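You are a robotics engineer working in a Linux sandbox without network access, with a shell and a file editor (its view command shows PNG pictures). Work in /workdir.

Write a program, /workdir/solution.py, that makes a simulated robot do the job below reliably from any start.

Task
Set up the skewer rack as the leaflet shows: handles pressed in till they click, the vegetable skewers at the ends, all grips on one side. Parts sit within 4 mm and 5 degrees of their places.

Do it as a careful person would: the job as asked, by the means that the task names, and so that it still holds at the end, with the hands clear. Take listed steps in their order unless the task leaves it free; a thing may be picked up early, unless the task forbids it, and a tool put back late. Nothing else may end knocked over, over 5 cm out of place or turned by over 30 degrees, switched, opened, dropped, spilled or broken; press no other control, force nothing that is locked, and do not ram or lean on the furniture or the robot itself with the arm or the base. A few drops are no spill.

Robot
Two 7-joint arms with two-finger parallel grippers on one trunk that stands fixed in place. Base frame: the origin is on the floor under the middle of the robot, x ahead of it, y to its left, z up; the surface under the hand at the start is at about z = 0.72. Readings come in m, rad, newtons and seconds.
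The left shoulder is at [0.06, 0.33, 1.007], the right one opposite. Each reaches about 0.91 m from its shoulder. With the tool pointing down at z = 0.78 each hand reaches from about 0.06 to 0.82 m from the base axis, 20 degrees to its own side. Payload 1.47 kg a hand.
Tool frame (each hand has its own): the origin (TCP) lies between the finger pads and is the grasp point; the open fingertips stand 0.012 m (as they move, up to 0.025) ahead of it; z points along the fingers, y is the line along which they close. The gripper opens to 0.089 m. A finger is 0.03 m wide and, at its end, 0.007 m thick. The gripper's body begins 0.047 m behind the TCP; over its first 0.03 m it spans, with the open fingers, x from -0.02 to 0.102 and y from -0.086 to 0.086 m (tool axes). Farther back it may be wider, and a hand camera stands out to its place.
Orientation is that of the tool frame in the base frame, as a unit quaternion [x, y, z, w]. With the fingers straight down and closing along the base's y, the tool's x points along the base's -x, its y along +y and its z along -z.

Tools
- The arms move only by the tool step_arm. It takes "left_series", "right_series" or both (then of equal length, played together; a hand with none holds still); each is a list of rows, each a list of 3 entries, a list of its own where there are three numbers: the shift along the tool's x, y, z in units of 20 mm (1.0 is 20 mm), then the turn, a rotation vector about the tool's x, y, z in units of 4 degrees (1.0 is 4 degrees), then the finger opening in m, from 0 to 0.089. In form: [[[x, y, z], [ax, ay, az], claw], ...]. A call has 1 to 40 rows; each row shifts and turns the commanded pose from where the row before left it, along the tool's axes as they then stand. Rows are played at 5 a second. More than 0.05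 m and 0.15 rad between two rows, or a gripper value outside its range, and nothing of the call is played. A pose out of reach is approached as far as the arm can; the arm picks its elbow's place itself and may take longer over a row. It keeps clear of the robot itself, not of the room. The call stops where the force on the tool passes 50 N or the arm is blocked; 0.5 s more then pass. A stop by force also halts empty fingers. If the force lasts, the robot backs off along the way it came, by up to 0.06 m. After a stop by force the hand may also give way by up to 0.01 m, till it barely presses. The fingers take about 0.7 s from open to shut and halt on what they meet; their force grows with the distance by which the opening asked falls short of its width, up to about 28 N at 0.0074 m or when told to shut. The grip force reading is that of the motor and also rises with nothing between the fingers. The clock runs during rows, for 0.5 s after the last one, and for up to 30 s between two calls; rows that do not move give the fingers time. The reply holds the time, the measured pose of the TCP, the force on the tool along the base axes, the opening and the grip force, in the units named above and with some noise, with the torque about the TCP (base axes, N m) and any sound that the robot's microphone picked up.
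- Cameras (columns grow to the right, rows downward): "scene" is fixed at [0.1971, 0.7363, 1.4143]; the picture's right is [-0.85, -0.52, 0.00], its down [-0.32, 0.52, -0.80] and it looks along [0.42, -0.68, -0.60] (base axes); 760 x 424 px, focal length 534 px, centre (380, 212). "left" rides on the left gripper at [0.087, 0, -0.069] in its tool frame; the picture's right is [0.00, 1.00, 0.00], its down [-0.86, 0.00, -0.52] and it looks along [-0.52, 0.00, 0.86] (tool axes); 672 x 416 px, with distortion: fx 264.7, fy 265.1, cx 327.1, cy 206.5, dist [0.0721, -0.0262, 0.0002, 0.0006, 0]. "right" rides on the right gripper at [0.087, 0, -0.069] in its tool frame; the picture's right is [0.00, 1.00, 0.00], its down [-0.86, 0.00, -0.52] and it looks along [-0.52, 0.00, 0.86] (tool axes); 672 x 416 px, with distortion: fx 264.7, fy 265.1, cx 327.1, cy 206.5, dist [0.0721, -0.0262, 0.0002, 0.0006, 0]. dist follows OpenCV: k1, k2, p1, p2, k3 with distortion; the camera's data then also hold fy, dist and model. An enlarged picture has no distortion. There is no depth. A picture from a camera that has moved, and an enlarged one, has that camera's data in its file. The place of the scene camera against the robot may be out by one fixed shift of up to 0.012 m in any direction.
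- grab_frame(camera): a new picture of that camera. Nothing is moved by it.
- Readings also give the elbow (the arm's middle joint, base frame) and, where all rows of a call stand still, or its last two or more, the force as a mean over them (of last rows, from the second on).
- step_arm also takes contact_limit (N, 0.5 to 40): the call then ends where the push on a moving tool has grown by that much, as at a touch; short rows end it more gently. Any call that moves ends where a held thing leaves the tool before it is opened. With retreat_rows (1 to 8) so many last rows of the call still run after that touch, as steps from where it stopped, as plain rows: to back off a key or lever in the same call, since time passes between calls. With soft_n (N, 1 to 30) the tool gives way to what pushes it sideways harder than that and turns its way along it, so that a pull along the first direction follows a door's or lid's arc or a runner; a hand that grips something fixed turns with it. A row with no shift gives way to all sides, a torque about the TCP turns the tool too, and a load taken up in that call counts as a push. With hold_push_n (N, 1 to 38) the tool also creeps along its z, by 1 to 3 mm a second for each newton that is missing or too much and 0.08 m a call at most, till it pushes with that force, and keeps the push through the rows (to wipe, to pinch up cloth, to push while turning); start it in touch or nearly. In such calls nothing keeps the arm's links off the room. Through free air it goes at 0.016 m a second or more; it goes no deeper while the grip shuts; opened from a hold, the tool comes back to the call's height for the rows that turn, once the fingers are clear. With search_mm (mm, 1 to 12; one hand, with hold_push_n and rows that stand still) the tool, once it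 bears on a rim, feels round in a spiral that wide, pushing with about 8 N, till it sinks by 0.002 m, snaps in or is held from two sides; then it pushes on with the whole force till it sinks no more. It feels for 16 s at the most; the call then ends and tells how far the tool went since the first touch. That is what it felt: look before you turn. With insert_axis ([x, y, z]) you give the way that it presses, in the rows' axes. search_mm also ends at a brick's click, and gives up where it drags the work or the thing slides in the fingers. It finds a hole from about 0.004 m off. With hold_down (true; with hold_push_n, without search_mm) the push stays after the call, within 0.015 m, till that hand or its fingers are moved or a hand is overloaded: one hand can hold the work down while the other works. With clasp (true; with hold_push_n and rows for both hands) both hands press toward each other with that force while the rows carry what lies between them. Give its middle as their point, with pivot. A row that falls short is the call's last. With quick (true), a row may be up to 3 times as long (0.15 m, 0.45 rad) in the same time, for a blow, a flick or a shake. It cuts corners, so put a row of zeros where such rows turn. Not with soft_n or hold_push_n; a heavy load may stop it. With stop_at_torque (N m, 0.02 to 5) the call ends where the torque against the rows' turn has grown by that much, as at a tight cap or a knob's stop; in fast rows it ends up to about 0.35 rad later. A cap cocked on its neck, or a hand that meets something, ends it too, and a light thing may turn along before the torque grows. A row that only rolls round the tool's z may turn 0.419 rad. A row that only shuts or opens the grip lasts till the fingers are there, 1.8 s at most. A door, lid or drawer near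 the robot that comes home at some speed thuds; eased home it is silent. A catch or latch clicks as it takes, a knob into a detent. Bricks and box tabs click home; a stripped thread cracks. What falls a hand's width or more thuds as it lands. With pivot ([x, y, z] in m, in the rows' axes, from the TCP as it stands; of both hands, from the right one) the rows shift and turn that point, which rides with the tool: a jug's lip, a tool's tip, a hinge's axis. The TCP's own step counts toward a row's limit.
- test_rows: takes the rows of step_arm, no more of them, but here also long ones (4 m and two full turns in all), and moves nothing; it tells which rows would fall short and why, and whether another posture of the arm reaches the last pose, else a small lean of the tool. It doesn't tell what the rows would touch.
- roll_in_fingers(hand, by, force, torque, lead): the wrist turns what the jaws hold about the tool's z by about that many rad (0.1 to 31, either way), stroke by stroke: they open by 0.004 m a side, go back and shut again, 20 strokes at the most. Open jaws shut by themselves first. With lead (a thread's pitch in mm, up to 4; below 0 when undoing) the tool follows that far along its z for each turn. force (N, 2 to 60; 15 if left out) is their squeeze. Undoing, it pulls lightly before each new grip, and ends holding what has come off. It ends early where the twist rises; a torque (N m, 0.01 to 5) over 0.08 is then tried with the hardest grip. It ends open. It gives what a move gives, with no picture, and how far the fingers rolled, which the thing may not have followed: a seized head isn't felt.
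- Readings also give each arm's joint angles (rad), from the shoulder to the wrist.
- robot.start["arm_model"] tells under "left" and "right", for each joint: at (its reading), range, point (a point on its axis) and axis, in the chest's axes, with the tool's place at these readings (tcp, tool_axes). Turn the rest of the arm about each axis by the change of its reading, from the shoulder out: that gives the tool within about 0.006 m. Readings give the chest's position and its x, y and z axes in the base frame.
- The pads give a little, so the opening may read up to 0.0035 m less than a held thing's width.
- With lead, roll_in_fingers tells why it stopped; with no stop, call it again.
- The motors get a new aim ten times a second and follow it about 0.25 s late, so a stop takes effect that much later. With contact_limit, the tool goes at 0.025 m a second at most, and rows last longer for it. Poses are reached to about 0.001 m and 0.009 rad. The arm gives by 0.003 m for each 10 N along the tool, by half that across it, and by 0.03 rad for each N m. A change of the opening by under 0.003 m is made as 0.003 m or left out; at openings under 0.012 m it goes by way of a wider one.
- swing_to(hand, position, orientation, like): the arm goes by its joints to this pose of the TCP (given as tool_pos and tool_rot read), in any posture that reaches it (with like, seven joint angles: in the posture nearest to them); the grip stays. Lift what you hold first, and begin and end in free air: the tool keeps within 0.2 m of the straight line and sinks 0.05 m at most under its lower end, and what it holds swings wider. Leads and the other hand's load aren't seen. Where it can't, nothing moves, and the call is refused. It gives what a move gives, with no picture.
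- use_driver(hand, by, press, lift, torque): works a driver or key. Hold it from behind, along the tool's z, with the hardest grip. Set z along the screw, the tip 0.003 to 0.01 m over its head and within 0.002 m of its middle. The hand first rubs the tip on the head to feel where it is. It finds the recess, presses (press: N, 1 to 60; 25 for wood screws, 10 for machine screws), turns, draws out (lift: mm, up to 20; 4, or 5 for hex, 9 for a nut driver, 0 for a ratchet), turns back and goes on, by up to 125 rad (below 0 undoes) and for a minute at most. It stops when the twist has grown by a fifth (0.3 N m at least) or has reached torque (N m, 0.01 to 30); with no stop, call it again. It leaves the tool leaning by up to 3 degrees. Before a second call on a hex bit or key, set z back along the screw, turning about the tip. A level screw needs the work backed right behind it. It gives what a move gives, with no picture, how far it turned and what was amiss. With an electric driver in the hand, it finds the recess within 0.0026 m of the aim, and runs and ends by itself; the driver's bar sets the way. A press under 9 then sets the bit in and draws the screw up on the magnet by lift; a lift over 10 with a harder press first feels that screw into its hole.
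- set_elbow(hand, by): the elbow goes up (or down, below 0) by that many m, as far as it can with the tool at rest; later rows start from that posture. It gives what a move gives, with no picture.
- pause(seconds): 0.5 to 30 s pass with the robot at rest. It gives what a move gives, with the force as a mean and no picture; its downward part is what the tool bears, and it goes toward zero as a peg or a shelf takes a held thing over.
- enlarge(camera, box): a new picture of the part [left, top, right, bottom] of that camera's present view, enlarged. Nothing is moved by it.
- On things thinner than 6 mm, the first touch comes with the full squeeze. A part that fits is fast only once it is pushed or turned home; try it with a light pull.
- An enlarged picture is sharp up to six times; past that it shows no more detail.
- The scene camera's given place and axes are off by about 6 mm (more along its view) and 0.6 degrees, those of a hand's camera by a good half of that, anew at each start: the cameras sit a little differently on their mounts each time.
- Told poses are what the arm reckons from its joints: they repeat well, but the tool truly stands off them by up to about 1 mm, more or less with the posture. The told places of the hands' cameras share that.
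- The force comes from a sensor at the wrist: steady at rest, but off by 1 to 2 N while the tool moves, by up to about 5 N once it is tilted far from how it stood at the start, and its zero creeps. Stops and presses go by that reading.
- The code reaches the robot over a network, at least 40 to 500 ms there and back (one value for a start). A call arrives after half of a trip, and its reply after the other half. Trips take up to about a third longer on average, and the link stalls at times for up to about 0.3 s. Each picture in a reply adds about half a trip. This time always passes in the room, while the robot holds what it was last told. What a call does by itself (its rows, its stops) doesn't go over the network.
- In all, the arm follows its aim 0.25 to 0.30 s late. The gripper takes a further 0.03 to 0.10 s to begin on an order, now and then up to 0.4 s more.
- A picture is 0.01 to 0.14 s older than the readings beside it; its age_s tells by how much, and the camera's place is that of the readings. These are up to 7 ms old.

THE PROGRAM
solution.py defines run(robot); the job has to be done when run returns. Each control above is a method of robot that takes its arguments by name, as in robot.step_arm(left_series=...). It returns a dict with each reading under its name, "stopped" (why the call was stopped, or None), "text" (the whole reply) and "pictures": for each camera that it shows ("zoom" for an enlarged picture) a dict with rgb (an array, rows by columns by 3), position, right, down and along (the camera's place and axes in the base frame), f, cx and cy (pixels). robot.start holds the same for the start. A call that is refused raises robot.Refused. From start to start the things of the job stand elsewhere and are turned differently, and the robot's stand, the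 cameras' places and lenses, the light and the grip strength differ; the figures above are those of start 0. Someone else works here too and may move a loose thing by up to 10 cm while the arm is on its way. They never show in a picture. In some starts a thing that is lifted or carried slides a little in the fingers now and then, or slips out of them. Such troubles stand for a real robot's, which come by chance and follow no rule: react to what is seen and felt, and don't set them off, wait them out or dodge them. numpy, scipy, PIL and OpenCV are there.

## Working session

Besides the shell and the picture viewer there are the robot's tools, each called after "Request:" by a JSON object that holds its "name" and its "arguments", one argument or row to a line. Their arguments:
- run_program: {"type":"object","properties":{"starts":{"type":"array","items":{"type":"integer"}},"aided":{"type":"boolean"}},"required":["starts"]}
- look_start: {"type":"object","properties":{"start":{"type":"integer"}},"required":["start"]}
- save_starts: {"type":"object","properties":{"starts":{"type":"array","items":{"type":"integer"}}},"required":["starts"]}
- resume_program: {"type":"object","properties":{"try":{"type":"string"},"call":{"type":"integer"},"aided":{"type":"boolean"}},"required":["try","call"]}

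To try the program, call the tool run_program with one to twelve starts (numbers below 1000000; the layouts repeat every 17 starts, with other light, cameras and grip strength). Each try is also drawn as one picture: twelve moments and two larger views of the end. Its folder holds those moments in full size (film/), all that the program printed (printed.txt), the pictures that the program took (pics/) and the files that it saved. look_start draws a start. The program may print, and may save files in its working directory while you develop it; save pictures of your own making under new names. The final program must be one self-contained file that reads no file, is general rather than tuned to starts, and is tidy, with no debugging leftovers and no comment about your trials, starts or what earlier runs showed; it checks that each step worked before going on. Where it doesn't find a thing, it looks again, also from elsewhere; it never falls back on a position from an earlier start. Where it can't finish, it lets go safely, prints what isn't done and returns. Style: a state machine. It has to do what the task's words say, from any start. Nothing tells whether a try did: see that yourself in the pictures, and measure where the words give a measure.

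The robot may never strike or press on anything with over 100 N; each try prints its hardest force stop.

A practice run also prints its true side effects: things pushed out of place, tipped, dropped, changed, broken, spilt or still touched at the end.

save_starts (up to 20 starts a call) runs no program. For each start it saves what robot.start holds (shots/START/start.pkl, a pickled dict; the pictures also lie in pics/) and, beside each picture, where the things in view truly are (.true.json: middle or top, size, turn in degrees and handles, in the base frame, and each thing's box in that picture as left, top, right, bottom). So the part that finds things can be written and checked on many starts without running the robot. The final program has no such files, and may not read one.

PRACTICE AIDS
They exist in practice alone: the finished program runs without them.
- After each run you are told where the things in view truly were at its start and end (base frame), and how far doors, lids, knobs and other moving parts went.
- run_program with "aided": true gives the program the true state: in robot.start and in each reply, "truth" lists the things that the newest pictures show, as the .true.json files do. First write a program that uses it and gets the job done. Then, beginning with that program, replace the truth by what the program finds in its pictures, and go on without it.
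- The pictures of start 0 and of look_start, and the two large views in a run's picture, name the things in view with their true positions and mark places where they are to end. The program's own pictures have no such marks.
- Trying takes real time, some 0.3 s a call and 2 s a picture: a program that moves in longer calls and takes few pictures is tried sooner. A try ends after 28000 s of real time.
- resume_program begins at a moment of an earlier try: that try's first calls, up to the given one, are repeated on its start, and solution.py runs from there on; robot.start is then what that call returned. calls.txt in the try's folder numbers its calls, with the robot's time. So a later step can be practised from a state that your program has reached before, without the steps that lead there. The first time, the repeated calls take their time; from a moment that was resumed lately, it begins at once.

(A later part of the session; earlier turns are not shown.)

Request:
{"name": "run_program", "arguments": {
  "starts": [67,69,71,75,76,78,79,82],
  "aided": true
}}

```text
start 67: the program ran to its end; ended at 1803 s after 522 calls; force stops 0; side effects: none; picture: runs/033_start67/film.png
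truly, at the start (base frame, m): skewer rack base middle [0.591, 0.023, 0.731], turned 168.0 degrees; drip pan middle [0.782, 0.296, 0.733], turned -77.0 degrees; notched rail middle [0.585, 0.318, 0.756], turned -105.0 degrees; notched rail middle [0.638, 0.304, 0.756], turned -105.0 degrees; vegetable skewer middle [0.659, -0.224, 0.737], turned -64.0 degrees; lamb skewer middle [0.642, -0.186, 0.737], turned -66.0 degrees; lamb skewer middle [0.677, -0.261, 0.737], turned -64.0 degrees; lamb skewer middle [0.729, -0.372, 0.737], turned -65.0 degrees; lamb skewer middle [0.694, -0.298, 0.737], turned -64.0 degrees; vegetable skewer middle [0.712, -0.335, 0.737], turned -65.0 degrees; rack handle middle [0.545, 0.391, 0.765], turned -15.0 degrees; rack handle middle [0.513, 0.276, 0.765], turned -15.0 degrees; rail holder middle [0.583, 0.319, 0.73], turned -105.0 degrees; skewer platter middle [0.688, -0.278, 0.725], turned -65.0 degrees
truly, at the end (base frame, m): skewer rack base middle [0.591, 0.023, 0.731], turned 168.0 degrees; drip pan middle [0.59, 0.025, 0.741], turned 168.0 degrees; notched rail middle [0.605, 0.092, 0.758], turned 168.0 degrees; notched rail middle [0.576, -0.049, 0.758], turned 168.0 degrees; vegetable skewer middle [0.659, -0.224, 0.737], turned -64.0 degrees; lamb skewer middle [0.642, -0.186, 0.737], turned -66.0 degrees; lamb skewer middle [0.677, -0.261, 0.737], turned -64.0 degrees; lamb skewer middle [0.729, -0.372, 0.737], turned -65.0 degrees; lamb skewer middle [0.694, -0.298, 0.737], turned -64.0 degrees; vegetable skewer middle [0.712, -0.335, 0.737], turned -65.0 degrees; rack handle middle [0.465, 0.049, 0.767], turned -12.0 degrees; rack handle middle [0.716, -0.004, 0.767], turned -12.0 degrees; rail holder middle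 [0.583, 0.319, 0.73], turned -105.0 degrees; skewer platter middle [0.688, -0.278, 0.725], turned -65.0 degrees; press lid middle [0.599, 0.511, 0.737], turned -90.0 degrees; press spindle middle [0.71, 0.52, 0.772], turned -90.0 degrees

start 69: the program ran to its end; ended at 582 s after 278 calls; force stops 0; side effects: none; picture: runs/033_start69/film.png
truly, at the start (base frame, m): skewer rack base middle [0.502, -0.018, 0.731], turned -155.0 degrees; drip pan middle [0.856, 0.258, 0.733], turned 6.0 degrees; notched rail middle [0.499, 0.264, 0.756], turned -86.0 degrees; notched rail middle [0.554, 0.268, 0.756], turned -86.0 degrees; vegetable skewer middle [0.556, -0.285, 0.737], turned -81.0 degrees; lamb skewer middle [0.55, -0.244, 0.737], turned -83.0 degrees; lamb skewer middle [0.561, -0.326, 0.737], turned -82.0 degrees; lamb skewer middle [0.577, -0.447, 0.737], turned -83.0 degrees; lamb skewer middle [0.566, -0.367, 0.737], turned -81.0 degrees; vegetable skewer middle [0.572, -0.407, 0.737], turned -82.0 degrees; rack handle middle [0.437, 0.321, 0.765], turned 4.0 degrees; rack handle middle [0.445, 0.201, 0.765], turned 4.0 degrees; rail holder middle [0.497, 0.264, 0.73], turned -86.0 degrees; skewer platter middle [0.567, -0.346, 0.725], turned -82.0 degrees
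truly, at the end (base frame, m): skewer rack base middle [0.502, -0.018, 0.731], turned -155.0 degrees; drip pan middle [0.502, -0.017, 0.741], turned 25.0 degrees; notched rail middle [0.531, -0.08, 0.758], turned -155.0 degrees; notched rail middle [0.473, 0.047, 0.758], turned -155.0 degrees; vegetable skewer middle [0.556, -0.285, 0.737], turned -81.0 degrees; lamb skewer middle [0.55, -0.244, 0.737], turned -83.0 degrees; lamb skewer middle [0.561, -0.326, 0.737], turned -82.0 degrees; lamb skewer middle [0.577, -0.447, 0.737], turned -83.0 degrees; lamb skewer middle [0.566, -0.367, 0.737], turned -81.0 degrees; vegetable skewer middle [0.572, -0.407, 0.737], turned -82.0 degrees; rack handle middle [0.386, -0.071, 0.767], turned -155.0 degrees; rack handle middle [0.619, 0.036, 0.767], turned 25.0 degrees; skewer platter middle [0.567, -0.346, 0.725], turned -82.0 degrees; rail holder middle [0.497, 0.264, 0.73], turned -86.0 degrees; press spindle middle [0.66, 0.47, 0.772], turned -90.0 degrees; press lid middle [0.55, 0.46, 0.737], turned -90.0 degrees

start 71: the program ran to its end; ended at 665 s after 308 calls; force stops 0; side effects: none; picture: runs/033_start71/film.png
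truly, at the start (base frame, m): skewer rack base middle [0.588, 0.036, 0.731], turned 157.0 degrees; drip pan middle [0.697, 0.304, 0.733], turned -92.0 degrees; notched rail middle [0.527, 0.315, 0.756], turned -101.0 degrees; notched rail middle [0.581, 0.304, 0.756], turned -101.0 degrees; vegetable skewer middle [0.685, -0.248, 0.737], turned -91.0 degrees; lamb skewer middle [0.686, -0.207, 0.737], turned -93.0 degrees; lamb skewer middle [0.683, -0.289, 0.737], turned -91.0 degrees; lamb skewer middle [0.679, -0.412, 0.737], turned -92.0 degrees; lamb skewer middle [0.682, -0.33, 0.737], turned -91.0 degrees; vegetable skewer middle [0.681, -0.371, 0.737], turned -92.0 degrees; rack handle middle [0.482, 0.385, 0.765], turned -11.0 degrees; rack handle middle [0.459, 0.267, 0.765], turned -11.0 degrees; skewer platter middle [0.686, -0.309, 0.725], turned -92.0 degrees; rail holder middle [0.525, 0.315, 0.73], turned -101.0 degrees; skewer rack leaflet middle [0.932, 0.145, 0.838], turned -90.0 degrees; press spindle middle [0.66, 0.52, 0.772], turned -90.0 degrees
truly, at the end (base frame, m): skewer rack base middle [0.588, 0.036, 0.731], turned 157.0 degrees; drip pan middle [0.59, 0.037, 0.741], turned 157.0 degrees; notched rail middle [0.617, 0.101, 0.758], turned 157.0 degrees; notched rail middle [0.561, -0.03, 0.758], turned 157.0 degrees; vegetable skewer middle [0.685, -0.248, 0.737], turned -91.0 degrees; lamb skewer middle [0.686, -0.207, 0.737], turned -93.0 degrees; lamb skewer middle [0.683, -0.289, 0.737], turned -91.0 degrees; lamb skewer middle [0.679, -0.412, 0.737], turned -92.0 degrees; lamb skewer middle [0.682, -0.33, 0.737], turned -91.0 degrees; vegetable skewer middle [0.681, -0.371, 0.737], turned -92.0 degrees; rack handle middle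 [0.471, 0.086, 0.767], turned 157.0 degrees; rack handle middle [0.706, -0.015, 0.767], turned -23.0 degrees; rail holder middle [0.526, 0.315, 0.73], turned -101.0 degrees; press lid middle [0.55, 0.51, 0.737], turned -90.0 degrees; press spindle middle [0.66, 0.52, 0.772], turned -90.0 degrees; skewer platter middle [0.686, -0.309, 0.725], turned -92.0 degrees

start 75: the program ran to its end; ended at 844 s after 353 calls; force stops 0; side effects: none; picture: runs/033_start75/film.png
truly, at the start (base frame, m): skewer rack base middle [0.601, 0.059, 0.731], turned 174.0 degrees; drip pan middle [0.844, 0.36, 0.733], turned -161.0 degrees; notched rail middle [0.626, 0.306, 0.756], turned -80.0 degrees; notched rail middle [0.68, 0.316, 0.756], turned -80.0 degrees; vegetable skewer middle [0.7, -0.162, 0.737], turned -81.0 degrees; lamb skewer middle [0.693, -0.121, 0.737], turned -83.0 degrees; lamb skewer middle [0.705, -0.203, 0.737], turned -81.0 degrees; lamb skewer middle [0.723, -0.324, 0.737], turned -82.0 degrees; lamb skewer middle [0.711, -0.243, 0.737], turned -81.0 degrees; vegetable skewer middle [0.717, -0.284, 0.737], turned -82.0 degrees; rack handle middle [0.559, 0.356, 0.765], turned 10.0 degrees; rack handle middle [0.579, 0.238, 0.765], turned 10.0 degrees; skewer platter middle [0.711, -0.223, 0.725], turned -82.0 degrees; rail holder middle [0.624, 0.306, 0.73], turned -80.0 degrees
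truly, at the end (base frame, m): skewer rack base middle [0.601, 0.059, 0.731], turned 174.0 degrees; drip pan middle [0.602, 0.062, 0.741], turned 174.0 degrees; notched rail middle [0.594, -0.011, 0.758], turned 174.0 degrees; notched rail middle [0.608, 0.128, 0.758], turned 174.0 degrees; vegetable skewer middle [0.7, -0.162, 0.737], turned -81.0 degrees; lamb skewer middle [0.693, -0.121, 0.737], turned -83.0 degrees; lamb skewer middle [0.705, -0.203, 0.737], turned -81.0 degrees; lamb skewer middle [0.723, -0.324, 0.737], turned -82.0 degrees; lamb skewer middle [0.711, -0.243, 0.737], turned -81.0 degrees; vegetable skewer middle [0.717, -0.284, 0.737], turned -82.0 degrees; rack handle middle [0.558, 0.356, 0.765], turned 10.0 degrees; rack handle middle [0.705, 0.136, 0.741], turned 54.0 degrees; rail holder middle [0.624, 0.306, 0.73], turned -80.0 degrees; press lid middle [0.65, 0.51, 0.737], turned -90.0 degrees; skewer platter middle [0.711, -0.223, 0.725], turned -82.0 degrees; press spindle middle [0.76, 0.52, 0.772], turned -90.0 degrees

start 76: the program ran to its end; ended at 866 s after 316 calls; force stops 0; side effects: none; picture: runs/033_start76/film.png
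truly, at the start (base frame, m): skewer rack base middle [0.585, 0.06, 0.731], turned 27.0 degrees; drip pan middle [0.715, 0.331, 0.733], turned -83.0 degrees; notched rail middle [0.536, 0.356, 0.756], turned -77.0 degrees; notched rail middle [0.59, 0.369, 0.756], turned -77.0 degrees; vegetable skewer middle [0.633, -0.169, 0.737], turned -92.0 degrees; lamb skewer middle [0.635, -0.128, 0.737], turned -94.0 degrees; lamb skewer middle [0.631, -0.21, 0.737], turned -93.0 degrees; lamb skewer middle [0.624, -0.333, 0.737], turned -94.0 degrees; lamb skewer middle [0.628, -0.251, 0.737], turned -92.0 degrees; vegetable skewer middle [0.626, -0.292, 0.737], turned -93.0 degrees; rack handle middle [0.466, 0.402, 0.765], turned 13.0 degrees; rack handle middle [0.493, 0.285, 0.765], turned 13.0 degrees; skewer platter middle [0.632, -0.23, 0.725], turned -93.0 degrees; rail holder middle [0.534, 0.356, 0.73], turned -77.0 degrees
truly, at the end (base frame, m): skewer rack base middle [0.585, 0.06, 0.731], turned 27.0 degrees; drip pan middle [0.583, 0.062, 0.741], turned -153.0 degrees; notched rail middle [0.617, -0.001, 0.758], turned -153.0 degrees; notched rail middle [0.553, 0.123, 0.758], turned -153.0 degrees; vegetable skewer middle [0.633, -0.169, 0.737], turned -92.0 degrees; lamb skewer middle [0.635, -0.128, 0.737], turned -94.0 degrees; lamb skewer middle [0.631, -0.21, 0.737], turned -93.0 degrees; lamb skewer middle [0.624, -0.333, 0.737], turned -94.0 degrees; lamb skewer middle [0.628, -0.251, 0.737], turned -92.0 degrees; vegetable skewer middle [0.626, -0.292, 0.737], turned -93.0 degrees; rack handle middle [0.471, 0.001, 0.767], turned -153.0 degrees; rack handle middle [0.698, 0.119, 0.767], turned 28.0 degrees; rail holder middle [0.535, 0.356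, 0.73], turned -77.0 degrees; skewer platter middle [0.632, -0.23, 0.725], turned -93.0 degrees; press lid middle [0.55, 0.56, 0.737], turned -90.0 degrees; press spindle middle [0.66, 0.57, 0.772], turned -90.0 degrees

start 78: the program ran to its end; ended at 1122 s after 300 calls; force stops 0; side effects: none; picture: runs/033_start78/film.png
truly, at the start (base frame, m): skewer rack base middle [0.524, 0.035, 0.731], turned 0.0 degrees; drip pan middle [0.801, 0.237, 0.733], turned -92.0 degrees; notched rail middle [0.595, 0.273, 0.756], turned -84.0 degrees; notched rail middle [0.65, 0.278, 0.756], turned -84.0 degrees; vegetable skewer middle [0.627, -0.172, 0.737], turned -91.0 degrees; lamb skewer middle [0.628, -0.13, 0.737], turned -93.0 degrees; lamb skewer middle [0.625, -0.213, 0.737], turned -91.0 degrees; lamb skewer middle [0.621, -0.335, 0.737], turned -92.0 degrees; lamb skewer middle [0.624, -0.254, 0.737], turned -91.0 degrees; vegetable skewer middle [0.623, -0.294, 0.737], turned -92.0 degrees; rack handle middle [0.531, 0.327, 0.765], turned 6.0 degrees; rack handle middle [0.543, 0.208, 0.765], turned 6.0 degrees; skewer platter middle [0.628, -0.233, 0.725], turned -92.0 degrees; rail holder middle [0.593, 0.273, 0.73], turned -84.0 degrees
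truly, at the end (base frame, m): skewer rack base middle [0.524, 0.035, 0.731], turned 0.0 degrees; drip pan middle [0.525, 0.038, 0.741], turned 180.0 degrees; notched rail middle [0.524, -0.036, 0.758], turned 180.0 degrees; notched rail middle [0.524, 0.104, 0.758], turned 180.0 degrees; vegetable skewer middle [0.627, -0.172, 0.737], turned -91.0 degrees; lamb skewer middle [0.628, -0.13, 0.737], turned -93.0 degrees; lamb skewer middle [0.625, -0.213, 0.737], turned -91.0 degrees; lamb skewer middle [0.621, -0.335, 0.737], turned -92.0 degrees; lamb skewer middle [0.624, -0.254, 0.737], turned -91.0 degrees; vegetable skewer middle [0.623, -0.294, 0.737], turned -92.0 degrees; rack handle middle [0.531, 0.327, 0.765], turned 6.0 degrees; rack handle middle [0.639, 0.138, 0.758], turned 132.0 degrees; rail holder middle [0.592, 0.273, 0.73], turned -84.0 degrees; skewer platter middle [0.628, -0.233, 0.725], turned -92.0 degrees; press lid middle [0.6, 0.51, 0.737], turned -90.0 degrees; press spindle middle [0.71, 0.52, 0.772], turned -90.0 degrees

start 79: the program ran to its end; ended at 1567 s after 499 calls; force stops 0; side effects: none; picture: runs/033_start79/film.png
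truly, at the start (base frame, m): skewer rack base middle [0.704, 0.076, 0.731], turned 170.0 degrees; drip pan middle [0.799, 0.349, 0.733], turned -54.0 degrees; notched rail middle [0.533, 0.346, 0.756], turned -108.0 degrees; notched rail middle [0.585, 0.329, 0.756], turned -108.0 degrees; vegetable skewer middle [0.658, -0.158, 0.737], turned -102.0 degrees; lamb skewer middle [0.667, -0.118, 0.737], turned -104.0 degrees; lamb skewer middle [0.649, -0.198, 0.737], turned -102.0 degrees; lamb skewer middle [0.622, -0.318, 0.737], turned -103.0 degrees; lamb skewer middle [0.64, -0.238, 0.737], turned -102.0 degrees; vegetable skewer middle [0.631, -0.278, 0.737], turned -103.0 degrees; rack handle middle [0.496, 0.421, 0.765], turned -18.0 degrees; rack handle middle [0.459, 0.307, 0.765], turned -18.0 degrees; rail holder middle [0.531, 0.346, 0.73], turned -108.0 degrees; skewer platter middle [0.647, -0.218, 0.725], turned -103.0 degrees
truly, at the end (base frame, m): skewer rack base middle [0.667, 0.085, 0.731], turned 170.0 degrees; drip pan middle [0.667, 0.083, 0.741], turned -9.0 degrees; notched rail middle [0.679, 0.156, 0.758], turned -10.0 degrees; notched rail middle [0.655, 0.015, 0.758], turned 171.0 degrees; vegetable skewer middle [0.658, -0.158, 0.737], turned -102.0 degrees; lamb skewer middle [0.667, -0.118, 0.737], turned -104.0 degrees; lamb skewer middle [0.649, -0.198, 0.737], turned -102.0 degrees; lamb skewer middle [0.622, -0.318, 0.737], turned -103.0 degrees; lamb skewer middle [0.64, -0.238, 0.737], turned -102.0 degrees; vegetable skewer middle [0.631, -0.278, 0.737], turned -103.0 degrees; rack handle middle [0.541, 0.106, 0.767], turned -9.0 degrees; rack handle middle [0.793, 0.064, 0.767], turned 171.0 degrees; rail holder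 middle [0.531, 0.346, 0.73], turned -108.0 degrees; skewer platter middle [0.647, -0.218, 0.725], turned -103.0 degrees; press lid middle [0.65, 0.56, 0.737], turned -90.0 degrees; press spindle middle [0.76, 0.57, 0.772], turned -90.0 degrees

start 82: the program ran to its end; ended at 6166 s after 1049 calls; force stops 0; side effects: sk handle0 on the floor; picture: runs/033_start82/film.png
truly, at the start (base frame, m): skewer rack base middle [0.653, 0.072, 0.731], turned 11.0 degrees; drip pan middle [0.883, 0.417, 0.733], turned 136.0 degrees; notched rail middle [0.482, 0.395, 0.756], turned -69.0 degrees; notched rail middle [0.533, 0.415, 0.756], turned -69.0 degrees; vegetable skewer middle [0.672, -0.139, 0.737], turned -86.0 degrees; lamb skewer middle [0.67, -0.098, 0.737], turned -88.0 degrees; lamb skewer middle [0.674, -0.18, 0.737], turned -87.0 degrees; lamb skewer middle [0.679, -0.302, 0.737], turned -88.0 degrees; lamb skewer middle [0.676, -0.221, 0.737], turned -86.0 degrees; vegetable skewer middle [0.677, -0.262, 0.737], turned -87.0 degrees; rack handle middle [0.406, 0.43, 0.765], turned 21.0 degrees; rack handle middle [0.45, 0.318, 0.765], turned 21.0 degrees; rail holder middle [0.48, 0.394, 0.73], turned -69.0 degrees; skewer platter middle [0.678, -0.2, 0.725], turned -87.0 degrees
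truly, at the end (base frame, m): skewer rack base middle [0.629, 0.075, 0.731], turned 10.0 degrees; drip pan middle [0.628, 0.073, 0.741], turned -170.0 degrees; notched rail middle [0.642, 0.005, 0.758], turned -170.0 degrees; notched rail middle [0.617, 0.145, 0.758], turned -170.0 degrees; vegetable skewer middle [0.672, -0.139, 0.737], turned -86.0 degrees; lamb skewer middle [0.67, -0.098, 0.737], turned -88.0 degrees; lamb skewer middle [0.674, -0.18, 0.737], turned -87.0 degrees; lamb skewer middle [0.679, -0.302, 0.737], turned -88.0 degrees; lamb skewer middle [0.676, -0.221, 0.737], turned -86.0 degrees; vegetable skewer middle [0.677, -0.262, 0.737], turned -87.0 degrees; rack handle middle [0.755, 0.097, 0.767], turned 10.0 degrees; rail holder middle [0.48, 0.394, 0.73], turned -69.0 degrees; skewer platter middle [0.678, -0.2, 0.725], turned -87.0 degrees; press lid middle [0.6, 0.61, 0.737], turned -90.0 degrees; press spindle middle [0.71, 0.62, 0.772], turned -90.0 degrees; spindle holder middle [0.71, 0.62, 0.738], turned -90.0 degrees
```

```bash
cd /workdir && cp solution.py dev/exp_033.py; cp dev/final_027.py solution.py; for s in 67 69 71 75 76 78 79 82; do echo "=== $s"; sed -n '/approach.*handle/,$p' runs/033_start$s/out.txt | grep -v "track\|measure\|surveyed\|sits.*True\|  grasp\|hold pitch\|  insert\|^survey t\|height\|search base\|^recover t\|^seek t\|  reach\|^approach\|  press\|heard\|  hand_over\|^cpu\|JUDGE\|^finish\|Not in" | sed 's/from.*tool/tool/; s/ *cpu.*//' | cut -c1-150 | awk '!(/likeliest/ && (n++%2==0))' | head -34; done
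```

```text
=== 67
     width 0.0152
carry: INJECTED u 0.21
    DROP handle tool [0.536, 0.245, 0.901] [([0.545, 0.391, 0.765], -15.0, 0), ([0.522, 0.297, 0.733], 53.0, 88)]
    #50 likeliest 0.67 err [0.  0.4 0.7] yaw 0.0 tilt 87.6/88
     left relay True hold [30. 18. -5.] [ 0. -1.  0.] tilt 2
     width 0.006
     width 0.0156
     width 0.0156
carry: INJECTED u 0.37
    DROP handle tool [0.516, 0.266, 0.9] [([0.588, 0.485, 0.737], 79.0, 108), ([0.716, -0.004, 0.767], -12.0, 0)]
    #76 likeliest 0.31 err [-114.1  -30.8    1.8] yaw 87.0 tilt 146.8/108
    #82 likeliest 0.28 err [ 98.8 195.  125. ] yaw -34.6 tilt 147.1/0
    #88 likeliest 0.64 err [ 0.8  0.7 -0.3] yaw -0.4 tilt 107.9/108
     left relay True hold [30. 18. 35.] [ 0. -1.  0.] tilt 18
grasp: the fingers met something above the handle
    #98 likeliest 0.66 err [ 0.4  0.4 -0.9] yaw -0.4 tilt 108.0/108
     left relay True hold [30. 18. 35.] [ 0. -1.  0.] tilt 18
grasp: the fingers met something above the handle
    #108 likeliest 0.67 err [ 0.9  0.8 -0.4] yaw -0.3 tilt 107.9/108
     left relay True hold [-30.  18.  35.] [ 0. -1.  0.] tilt 18
grasp: the fingers met something above the handle
    #118 likeliest 0.66 err [ 0.6  0.9 -0.7] yaw -0.0 tilt 106.5/106
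     left relay True hold [-30.  18.  35.] [ 0. -1.  0.] tilt 17
grasp: the fingers met something above the handle
    #128 likeliest 0.66 err [ 0.6  0.9 -0.9] yaw 0.1 tilt 106.5/106
     left relay True hold [30.  16.9 41.2] [-0.  -0.9 -0.3] tilt 36
grasp: the fingers met something above the handle
    #138 likeliest 0.64 err [ 0.8  0.6 -0.2] yaw 0.1 tilt 105.8/106
     left relay True hold [30. 18. 35.] [ 0. -1.  0.] tilt 16
grasp: the fingers met something above the handle
    #148 likeliest 0.64 err [ 0.8  0.6 -0.3] yaw 0.0 tilt 105.8/106
     left relay True hold [-30.   16.9  41.2] [-0.  -0.9 -0.3] tilt 36
grasp: the fingers met something above the handle
    #158 likeliest 0.65 err [ 0.8  0.6 -0.5] yaw -0.0 tilt 105.8/106
=== 69
     width 0.0156
carry: INJECTED u 0.19
    DROP handle tool [0.445, 0.201, 0.901] [([0.437, 0.321, 0.765], 4.0, 0), ([0.445, 0.201, 0.765], 4.0, 0)]
     left relay False hold [ 0.  0. 74.] [ 0. -0. -1.] tilt 1
     width 0.0156
     width 0.0156
carry: INJECTED u 0.20
    DROP handle tool [0.433, 0.282, 0.9] [([0.547, 0.36, 0.736], 75.0, 98), ([0.619, 0.036, 0.767], 25.0, 0)]
    #69 likeliest 0.52 err [-0.2  0.2  0.3] yaw -59.7 tilt 97.6/98
     left relay True hold [-37.1  15.3   1.2] [ 0.4 -0.9 -0.3] tilt 29
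     width 0.0057
     width 0.0156
=== 71
     width 0.0152
carry: INJECTED u 0.20
    DROP handle tool [0.486, 0.236, 0.9] [([0.483, 0.384, 0.765], -11.0, 0), ([0.487, 0.238, 0.747], 44.0, 88)]
    #50 likeliest 0.61 err [-0.4  0.5  0.8] yaw 0.2 tilt 87.6/88
     left relay True hold [-30.  18.  -5.] [ 0. -1.  0.] tilt 2
     width 0.0059
     width 0.0155
     width 0.0155
carry: INJECTED u 0.22
    DROP handle tool [0.483, 0.373, 0.9] [([0.41, 0.437, 0.727], -107.0, 88), ([0.706, -0.015, 0.767], -23.0, 0)]
    #78 likeliest 0.62 err [-1.1  1.1 -0.1] yaw 0.5 tilt 88.6/88
     left relay True hold [-30.  18.  35.] [ 0. -1.  0.] tilt 1
     width 0.0059
     width 0.0155
=== 75
     width 0.0152
carry: INJECTED u 0.40
    DROP handle tool [0.634, 0.164, 0.9] [([0.558, 0.356, 0.765], 10.0, 0), ([0.703, 0.134, 0.743], 54.0, 120)]
    #50 likeliest 0.52 err [ 0.5 -0.4 -0.6] yaw -0.1 tilt 119.6/120
     left relay True hold [30. 18. 47.] [ 0. -1.  0.] tilt 30
grasp: the fingers met something above the handle
    #60 likeliest 0.54 err [ 0.2 -0.2 -1.1] yaw 0.3 tilt 117.6/118
     left relay True hold [30. 18. 47.] [ 0. -1.  0.] tilt 28
     width 0.0059
hand_over: the fingers met something above the handle
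hand_over: the fingers met something above the handle
hand_over: the fingers met something above the handle
hand_over: the fingers met something above the handle
hand_over: the fingers met something above the handle
hand_over: the fingers met something above the handle
hand_over: the fingers met something above the handle
give_up t=807 call 338 
=== 76
     width 0.0157
carry: INJECTED u 0.21
    DROP handle tool [0.503, 0.278, 0.901] [([0.467, 0.402, 0.765], 13.0, 0), ([0.493, 0.285, 0.765], 13.0, 0)]
     left relay False hold [ 0.  0. 74.] [ 0. -0. -1.] tilt 0
     width 0.0157
     width 0.0157
carry: INJECTED u 0.35
    DROP handle tool [0.468, 0.277, 0.901] [([0.454, 0.442, 0.738], -37.0, 110), ([0.698, 0.119, 0.767], 28.0, 0)]
    #69 likeliest 0.32 err [-58.  -20.9 -21.3] yaw 46.7 tilt 155.8/110
    #75 likeliest 0.26 err [-48.3  -4.1   0.2] yaw 19.5 tilt 36.8/0
    #81 likeliest 0.25 err [ 129.3 -177.  -105.1] yaw 21.1 tilt 109.4/0
    #87 likeliest 0.57 err [ 0.5  0.3 -1.2] yaw -0.6 tilt 110.3/110
     left relay True hold [30. 18. -5.] [ 0. -1.  0.] tilt 20
     width 0.0059
     width 0.0157
=== 78
     width 0.0157
carry: INJECTED u 0.40
    DROP handle tool [0.581, 0.148, 0.901] [([0.531, 0.327, 0.765], 6.0, 0), ([0.639, 0.138, 0.758], 132.0, 128)]
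    #50 likeliest 0.65 err [ 0.1  0.2 -0.5] yaw 26.2 tilt 128.5/128
reach: no arm can take the handle to its seat
    #60 likeliest 0.62 err [ 0.3  0.2 -0.5] yaw 26.1 tilt 128.6/128
reach: no arm can take the handle to its seat
    #70 likeliest 0.62 err [ 0.1  0.1 -0.3] yaw 26.2 tilt 128.4/128
reach: no arm can take the handle to its seat
    #80 likeliest 0.62 err [ 0.1  0.4 -0.2] yaw 26.0 tilt 128.7/128
reach: no arm can take the handle to its seat
    #90 likeliest 0.62 err [ 0.   0.3 -0.3] yaw 26.0 tilt 128.5/128
reach: no arm can take the handle to its seat
    #100 likeliest 0.61 err [ 0.2  0.3 -0.4] yaw 26.1 tilt 128.4/128
reach: no arm can take the handle to its seat
    #110 likeliest 0.62 err [ 0.1  0.4 -0.4] yaw 26.2 tilt 128.2/128
reach: no arm can take the handle to its seat
    #120 likeliest 0.62 err [ 0.   0.3 -0.2] yaw 26.2 tilt 128.7/128
reach: no arm can take the handle to its seat
give_up t=1070 call 291 
=== 79
     width 0.0152
carry: INJECTED u 0.15
    DROP handle tool [0.49, 0.283, 0.906] [([0.496, 0.42, 0.765], -18.0, 0), ([0.339, 0.446, 0.727], 139.0, 88)]
    #69 likeliest 0.30 err [22.5 -0.5 16.3] yaw 3.3 tilt 145.6/0
    #75 likeliest 0.32 err [-293.9   43.6  -57.9] yaw 13.0 tilt 160.4/0
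    #81 likeliest 0.31 err [ 5.9  1.9 13.4] yaw 1.9 tilt 148.9/0
    #87 likeliest 0.34 err [147.5  -2.2  24.8] yaw 10.3 tilt 108.5/0
    #93 likeliest 0.59 err [-0.3  0.5  0.7] yaw 0.2 tilt 87.6/88
     left relay True hold [30. 18. 47.] [ 0. -1.  0.] tilt 2
grasp: the fingers met something above the handle
    #103 likeliest 0.60 err [-0.7  0.6  0.1] yaw -0.1 tilt 87.7/88
     left relay True hold [30. 18. 47.] [ 0. -1.  0.] tilt 3
grasp: the fingers met something above the handle
    #113 likeliest 0.59 err [-0.1  0.4 -0.5] yaw 0.6 tilt 88.0/88
     left relay True hold [30. 18. 47.] [ 0. -1.  0.] tilt 2
grasp: the fingers met something above the handle
    #123 likeliest 0.58 err [ 0.2  0.5 -0.3] yaw 0.2 tilt 88.2/88
     left relay True hold [30. 18. 47.] [ 0. -1.  0.] tilt 2
grasp: the fingers met something above the handle
    #133 likeliest 0.59 err [ 0.2  0.7 -0.1] yaw -0.1 tilt 87.8/88
     left relay True hold [30. 18. -5.] [ 0. -1.  0.] tilt 2
     width 0.0061
     width 0.0156
     width 0.0156
carry: INJECTED u 0.17
    DROP handle tool [0.497, 0.408, 0.9] [([0.496, 0.421, 0.765], -18.0, 0), ([0.793, 0.064, 0.767], 171.0, 0)]
     left relay False hold [-0. -0. 74.] [ 0.  0. -1.] tilt 0
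     width 0.0156
=== 82
     width 0.0151
carry: INJECTED u 0.26
    DROP handle tool [0.505, 0.278, 0.9] [([0.406, 0.429, 0.765], 21.0, 0), ([0.723, 0.316, 0.727], -165.0, 88)]
    #55 likeliest 0.45 err [-0.2 -1.  -2.1] yaw -0.7 tilt 86.7/88
     left relay True hold [-30.  18.  47.] [ 0. -1.  0.] tilt 3
     width 0.006
     width 0.0156
     width 0.0156
carry: INJECTED u 0.24
    DROP handle tool [0.425, 0.359, 0.901] [([0.044, 1.118, 0.007], -87.0, 88), ([0.755, 0.097, 0.767], 10.0, 0)]
    #81 likeliest 0.31 err [ 278.2 -282.7   52.6] yaw 0.7 tilt 144.2/0
    #87 likeliest 0.30 err [-332.6  181.8  109.4] yaw 11.0 tilt 144.5/0
    #93 likeliest 0.30 err [-326.    99.1  186.1] yaw 9.5 tilt 116.2/0
    #99 likeliest 0.25 err [-202.9 -202.7   11.7] yaw -62.8 tilt 141.1/0
    #105 likeliest 0.27 err [212.   95.2 120.9] yaw -59.0 tilt 122.7/0
    #111 likeliest 0.25 err [-390.5 -120.8  280.3] yaw -59.4 tilt 60.4/0
    #117 likeliest 0.28 err [ 56.2 -26.9 -95.1] yaw 66.5 tilt 101.6/0
    #123 likeliest 0.25 err [-246.2 -119.7   11.9] yaw -69.6 tilt 125.6/0
    #129 likeliest 0.26 err [ 23.5 -32.3 -16.1] yaw 29.1 tilt 130.8/0
    #135 likeliest 0.32 err [ 47.2  27.  232.3] yaw 84.8 tilt 92.5/0
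seek: the handle is nowhere to be seen
    #145 likeliest 0.27 err [-200.1  210.6  258.6] yaw -12.9 tilt 137.9/0
    #151 likeliest 0.31 err [-409.6  158.   253.5] yaw 0.3 tilt 103.5/0
    #157 likeliest 0.29 err [-321.6   83.2  198.2] yaw 8.5 tilt 105.8/0
seek: the left arm fell short of [0.4 0.1 0.9]
    #167 likeliest 0.28 err [   6.9 -293.6 -311.9] yaw -46.2 tilt 111.6/0
    #173 likeliest 0.32 err [-199.1  237.9  238.3] yaw -15.7 tilt 131.9/0
    #179 likeliest 0.31 err [-345.5  160.1  135.2] yaw 10.3 tilt 136.3/0
    #185 likeliest 0.29 err [-218.8 -155.2   91.3] yaw 87.6 tilt 125.8/0
    #191 likeliest 0.31 err [256.9  53.5  37.1] yaw -84.2 tilt 101.8/0
    #197 likeliest 0.27 err [-346.9   74.   308.9] yaw -47.7 tilt 62.8/0
    #203 likeliest 0.30 err [ 37.1 -22.5 -20.9] yaw -87.6 tilt 87.3/0
    #209 likeliest 0.31 err [-272.3  -37.     4.2] yaw -83.0 tilt 105.4/0
    #215 likeliest 0.31 err [-29.9 -37.5 -74.6] yaw -1.0 tilt 93.3/0
```

```bash
cd /workdir && ls && cat build.sh && wc -l src/*.py && cmp solution.py dev/final_027.py; python dev/lint.py
```

```text
build.sh
dev
mont.py
pics
runs
shots
solution.py
src
src_v1
src_v2
src_v3
src_v4
src_v5
src_v6
src_v7
start0
summ.py
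v
#!/bin/sh
cd /workdir
cat src/a_geom.py src/b_arm.py src/c_dims.py src/d1_view.py src/d2_fit.py src/e_plan.py src/e2_views.py src/f_bench.py src/g_job.py > /tmp/all.py
python - "$1" <<'P'
import re,sys
s=open('/tmp/all.py').read()
s=re.sub(r'\n+(# -{20})',r'\n\n\n\1',s)
if sys.argv[1]=='dev': s+=open('dev/wrap.py').read()
open('solution.py','w').write(s); compile(s,'solution.py','exec'); print(s.count('\n'),'lines')
P
    91 src/a_geom.py
   193 src/b_arm.py
   258 src/c_dims.py
   220 src/d1_view.py
   135 src/d2_fit.py
    45 src/e2_views.py
   132 src/e_plan.py
   278 src/f_bench.py
   532 src/g_job.py
  1884 total
undefined set()
unused {None}
attrs never read set()
attrs never set set()
long lines [] 1830
```

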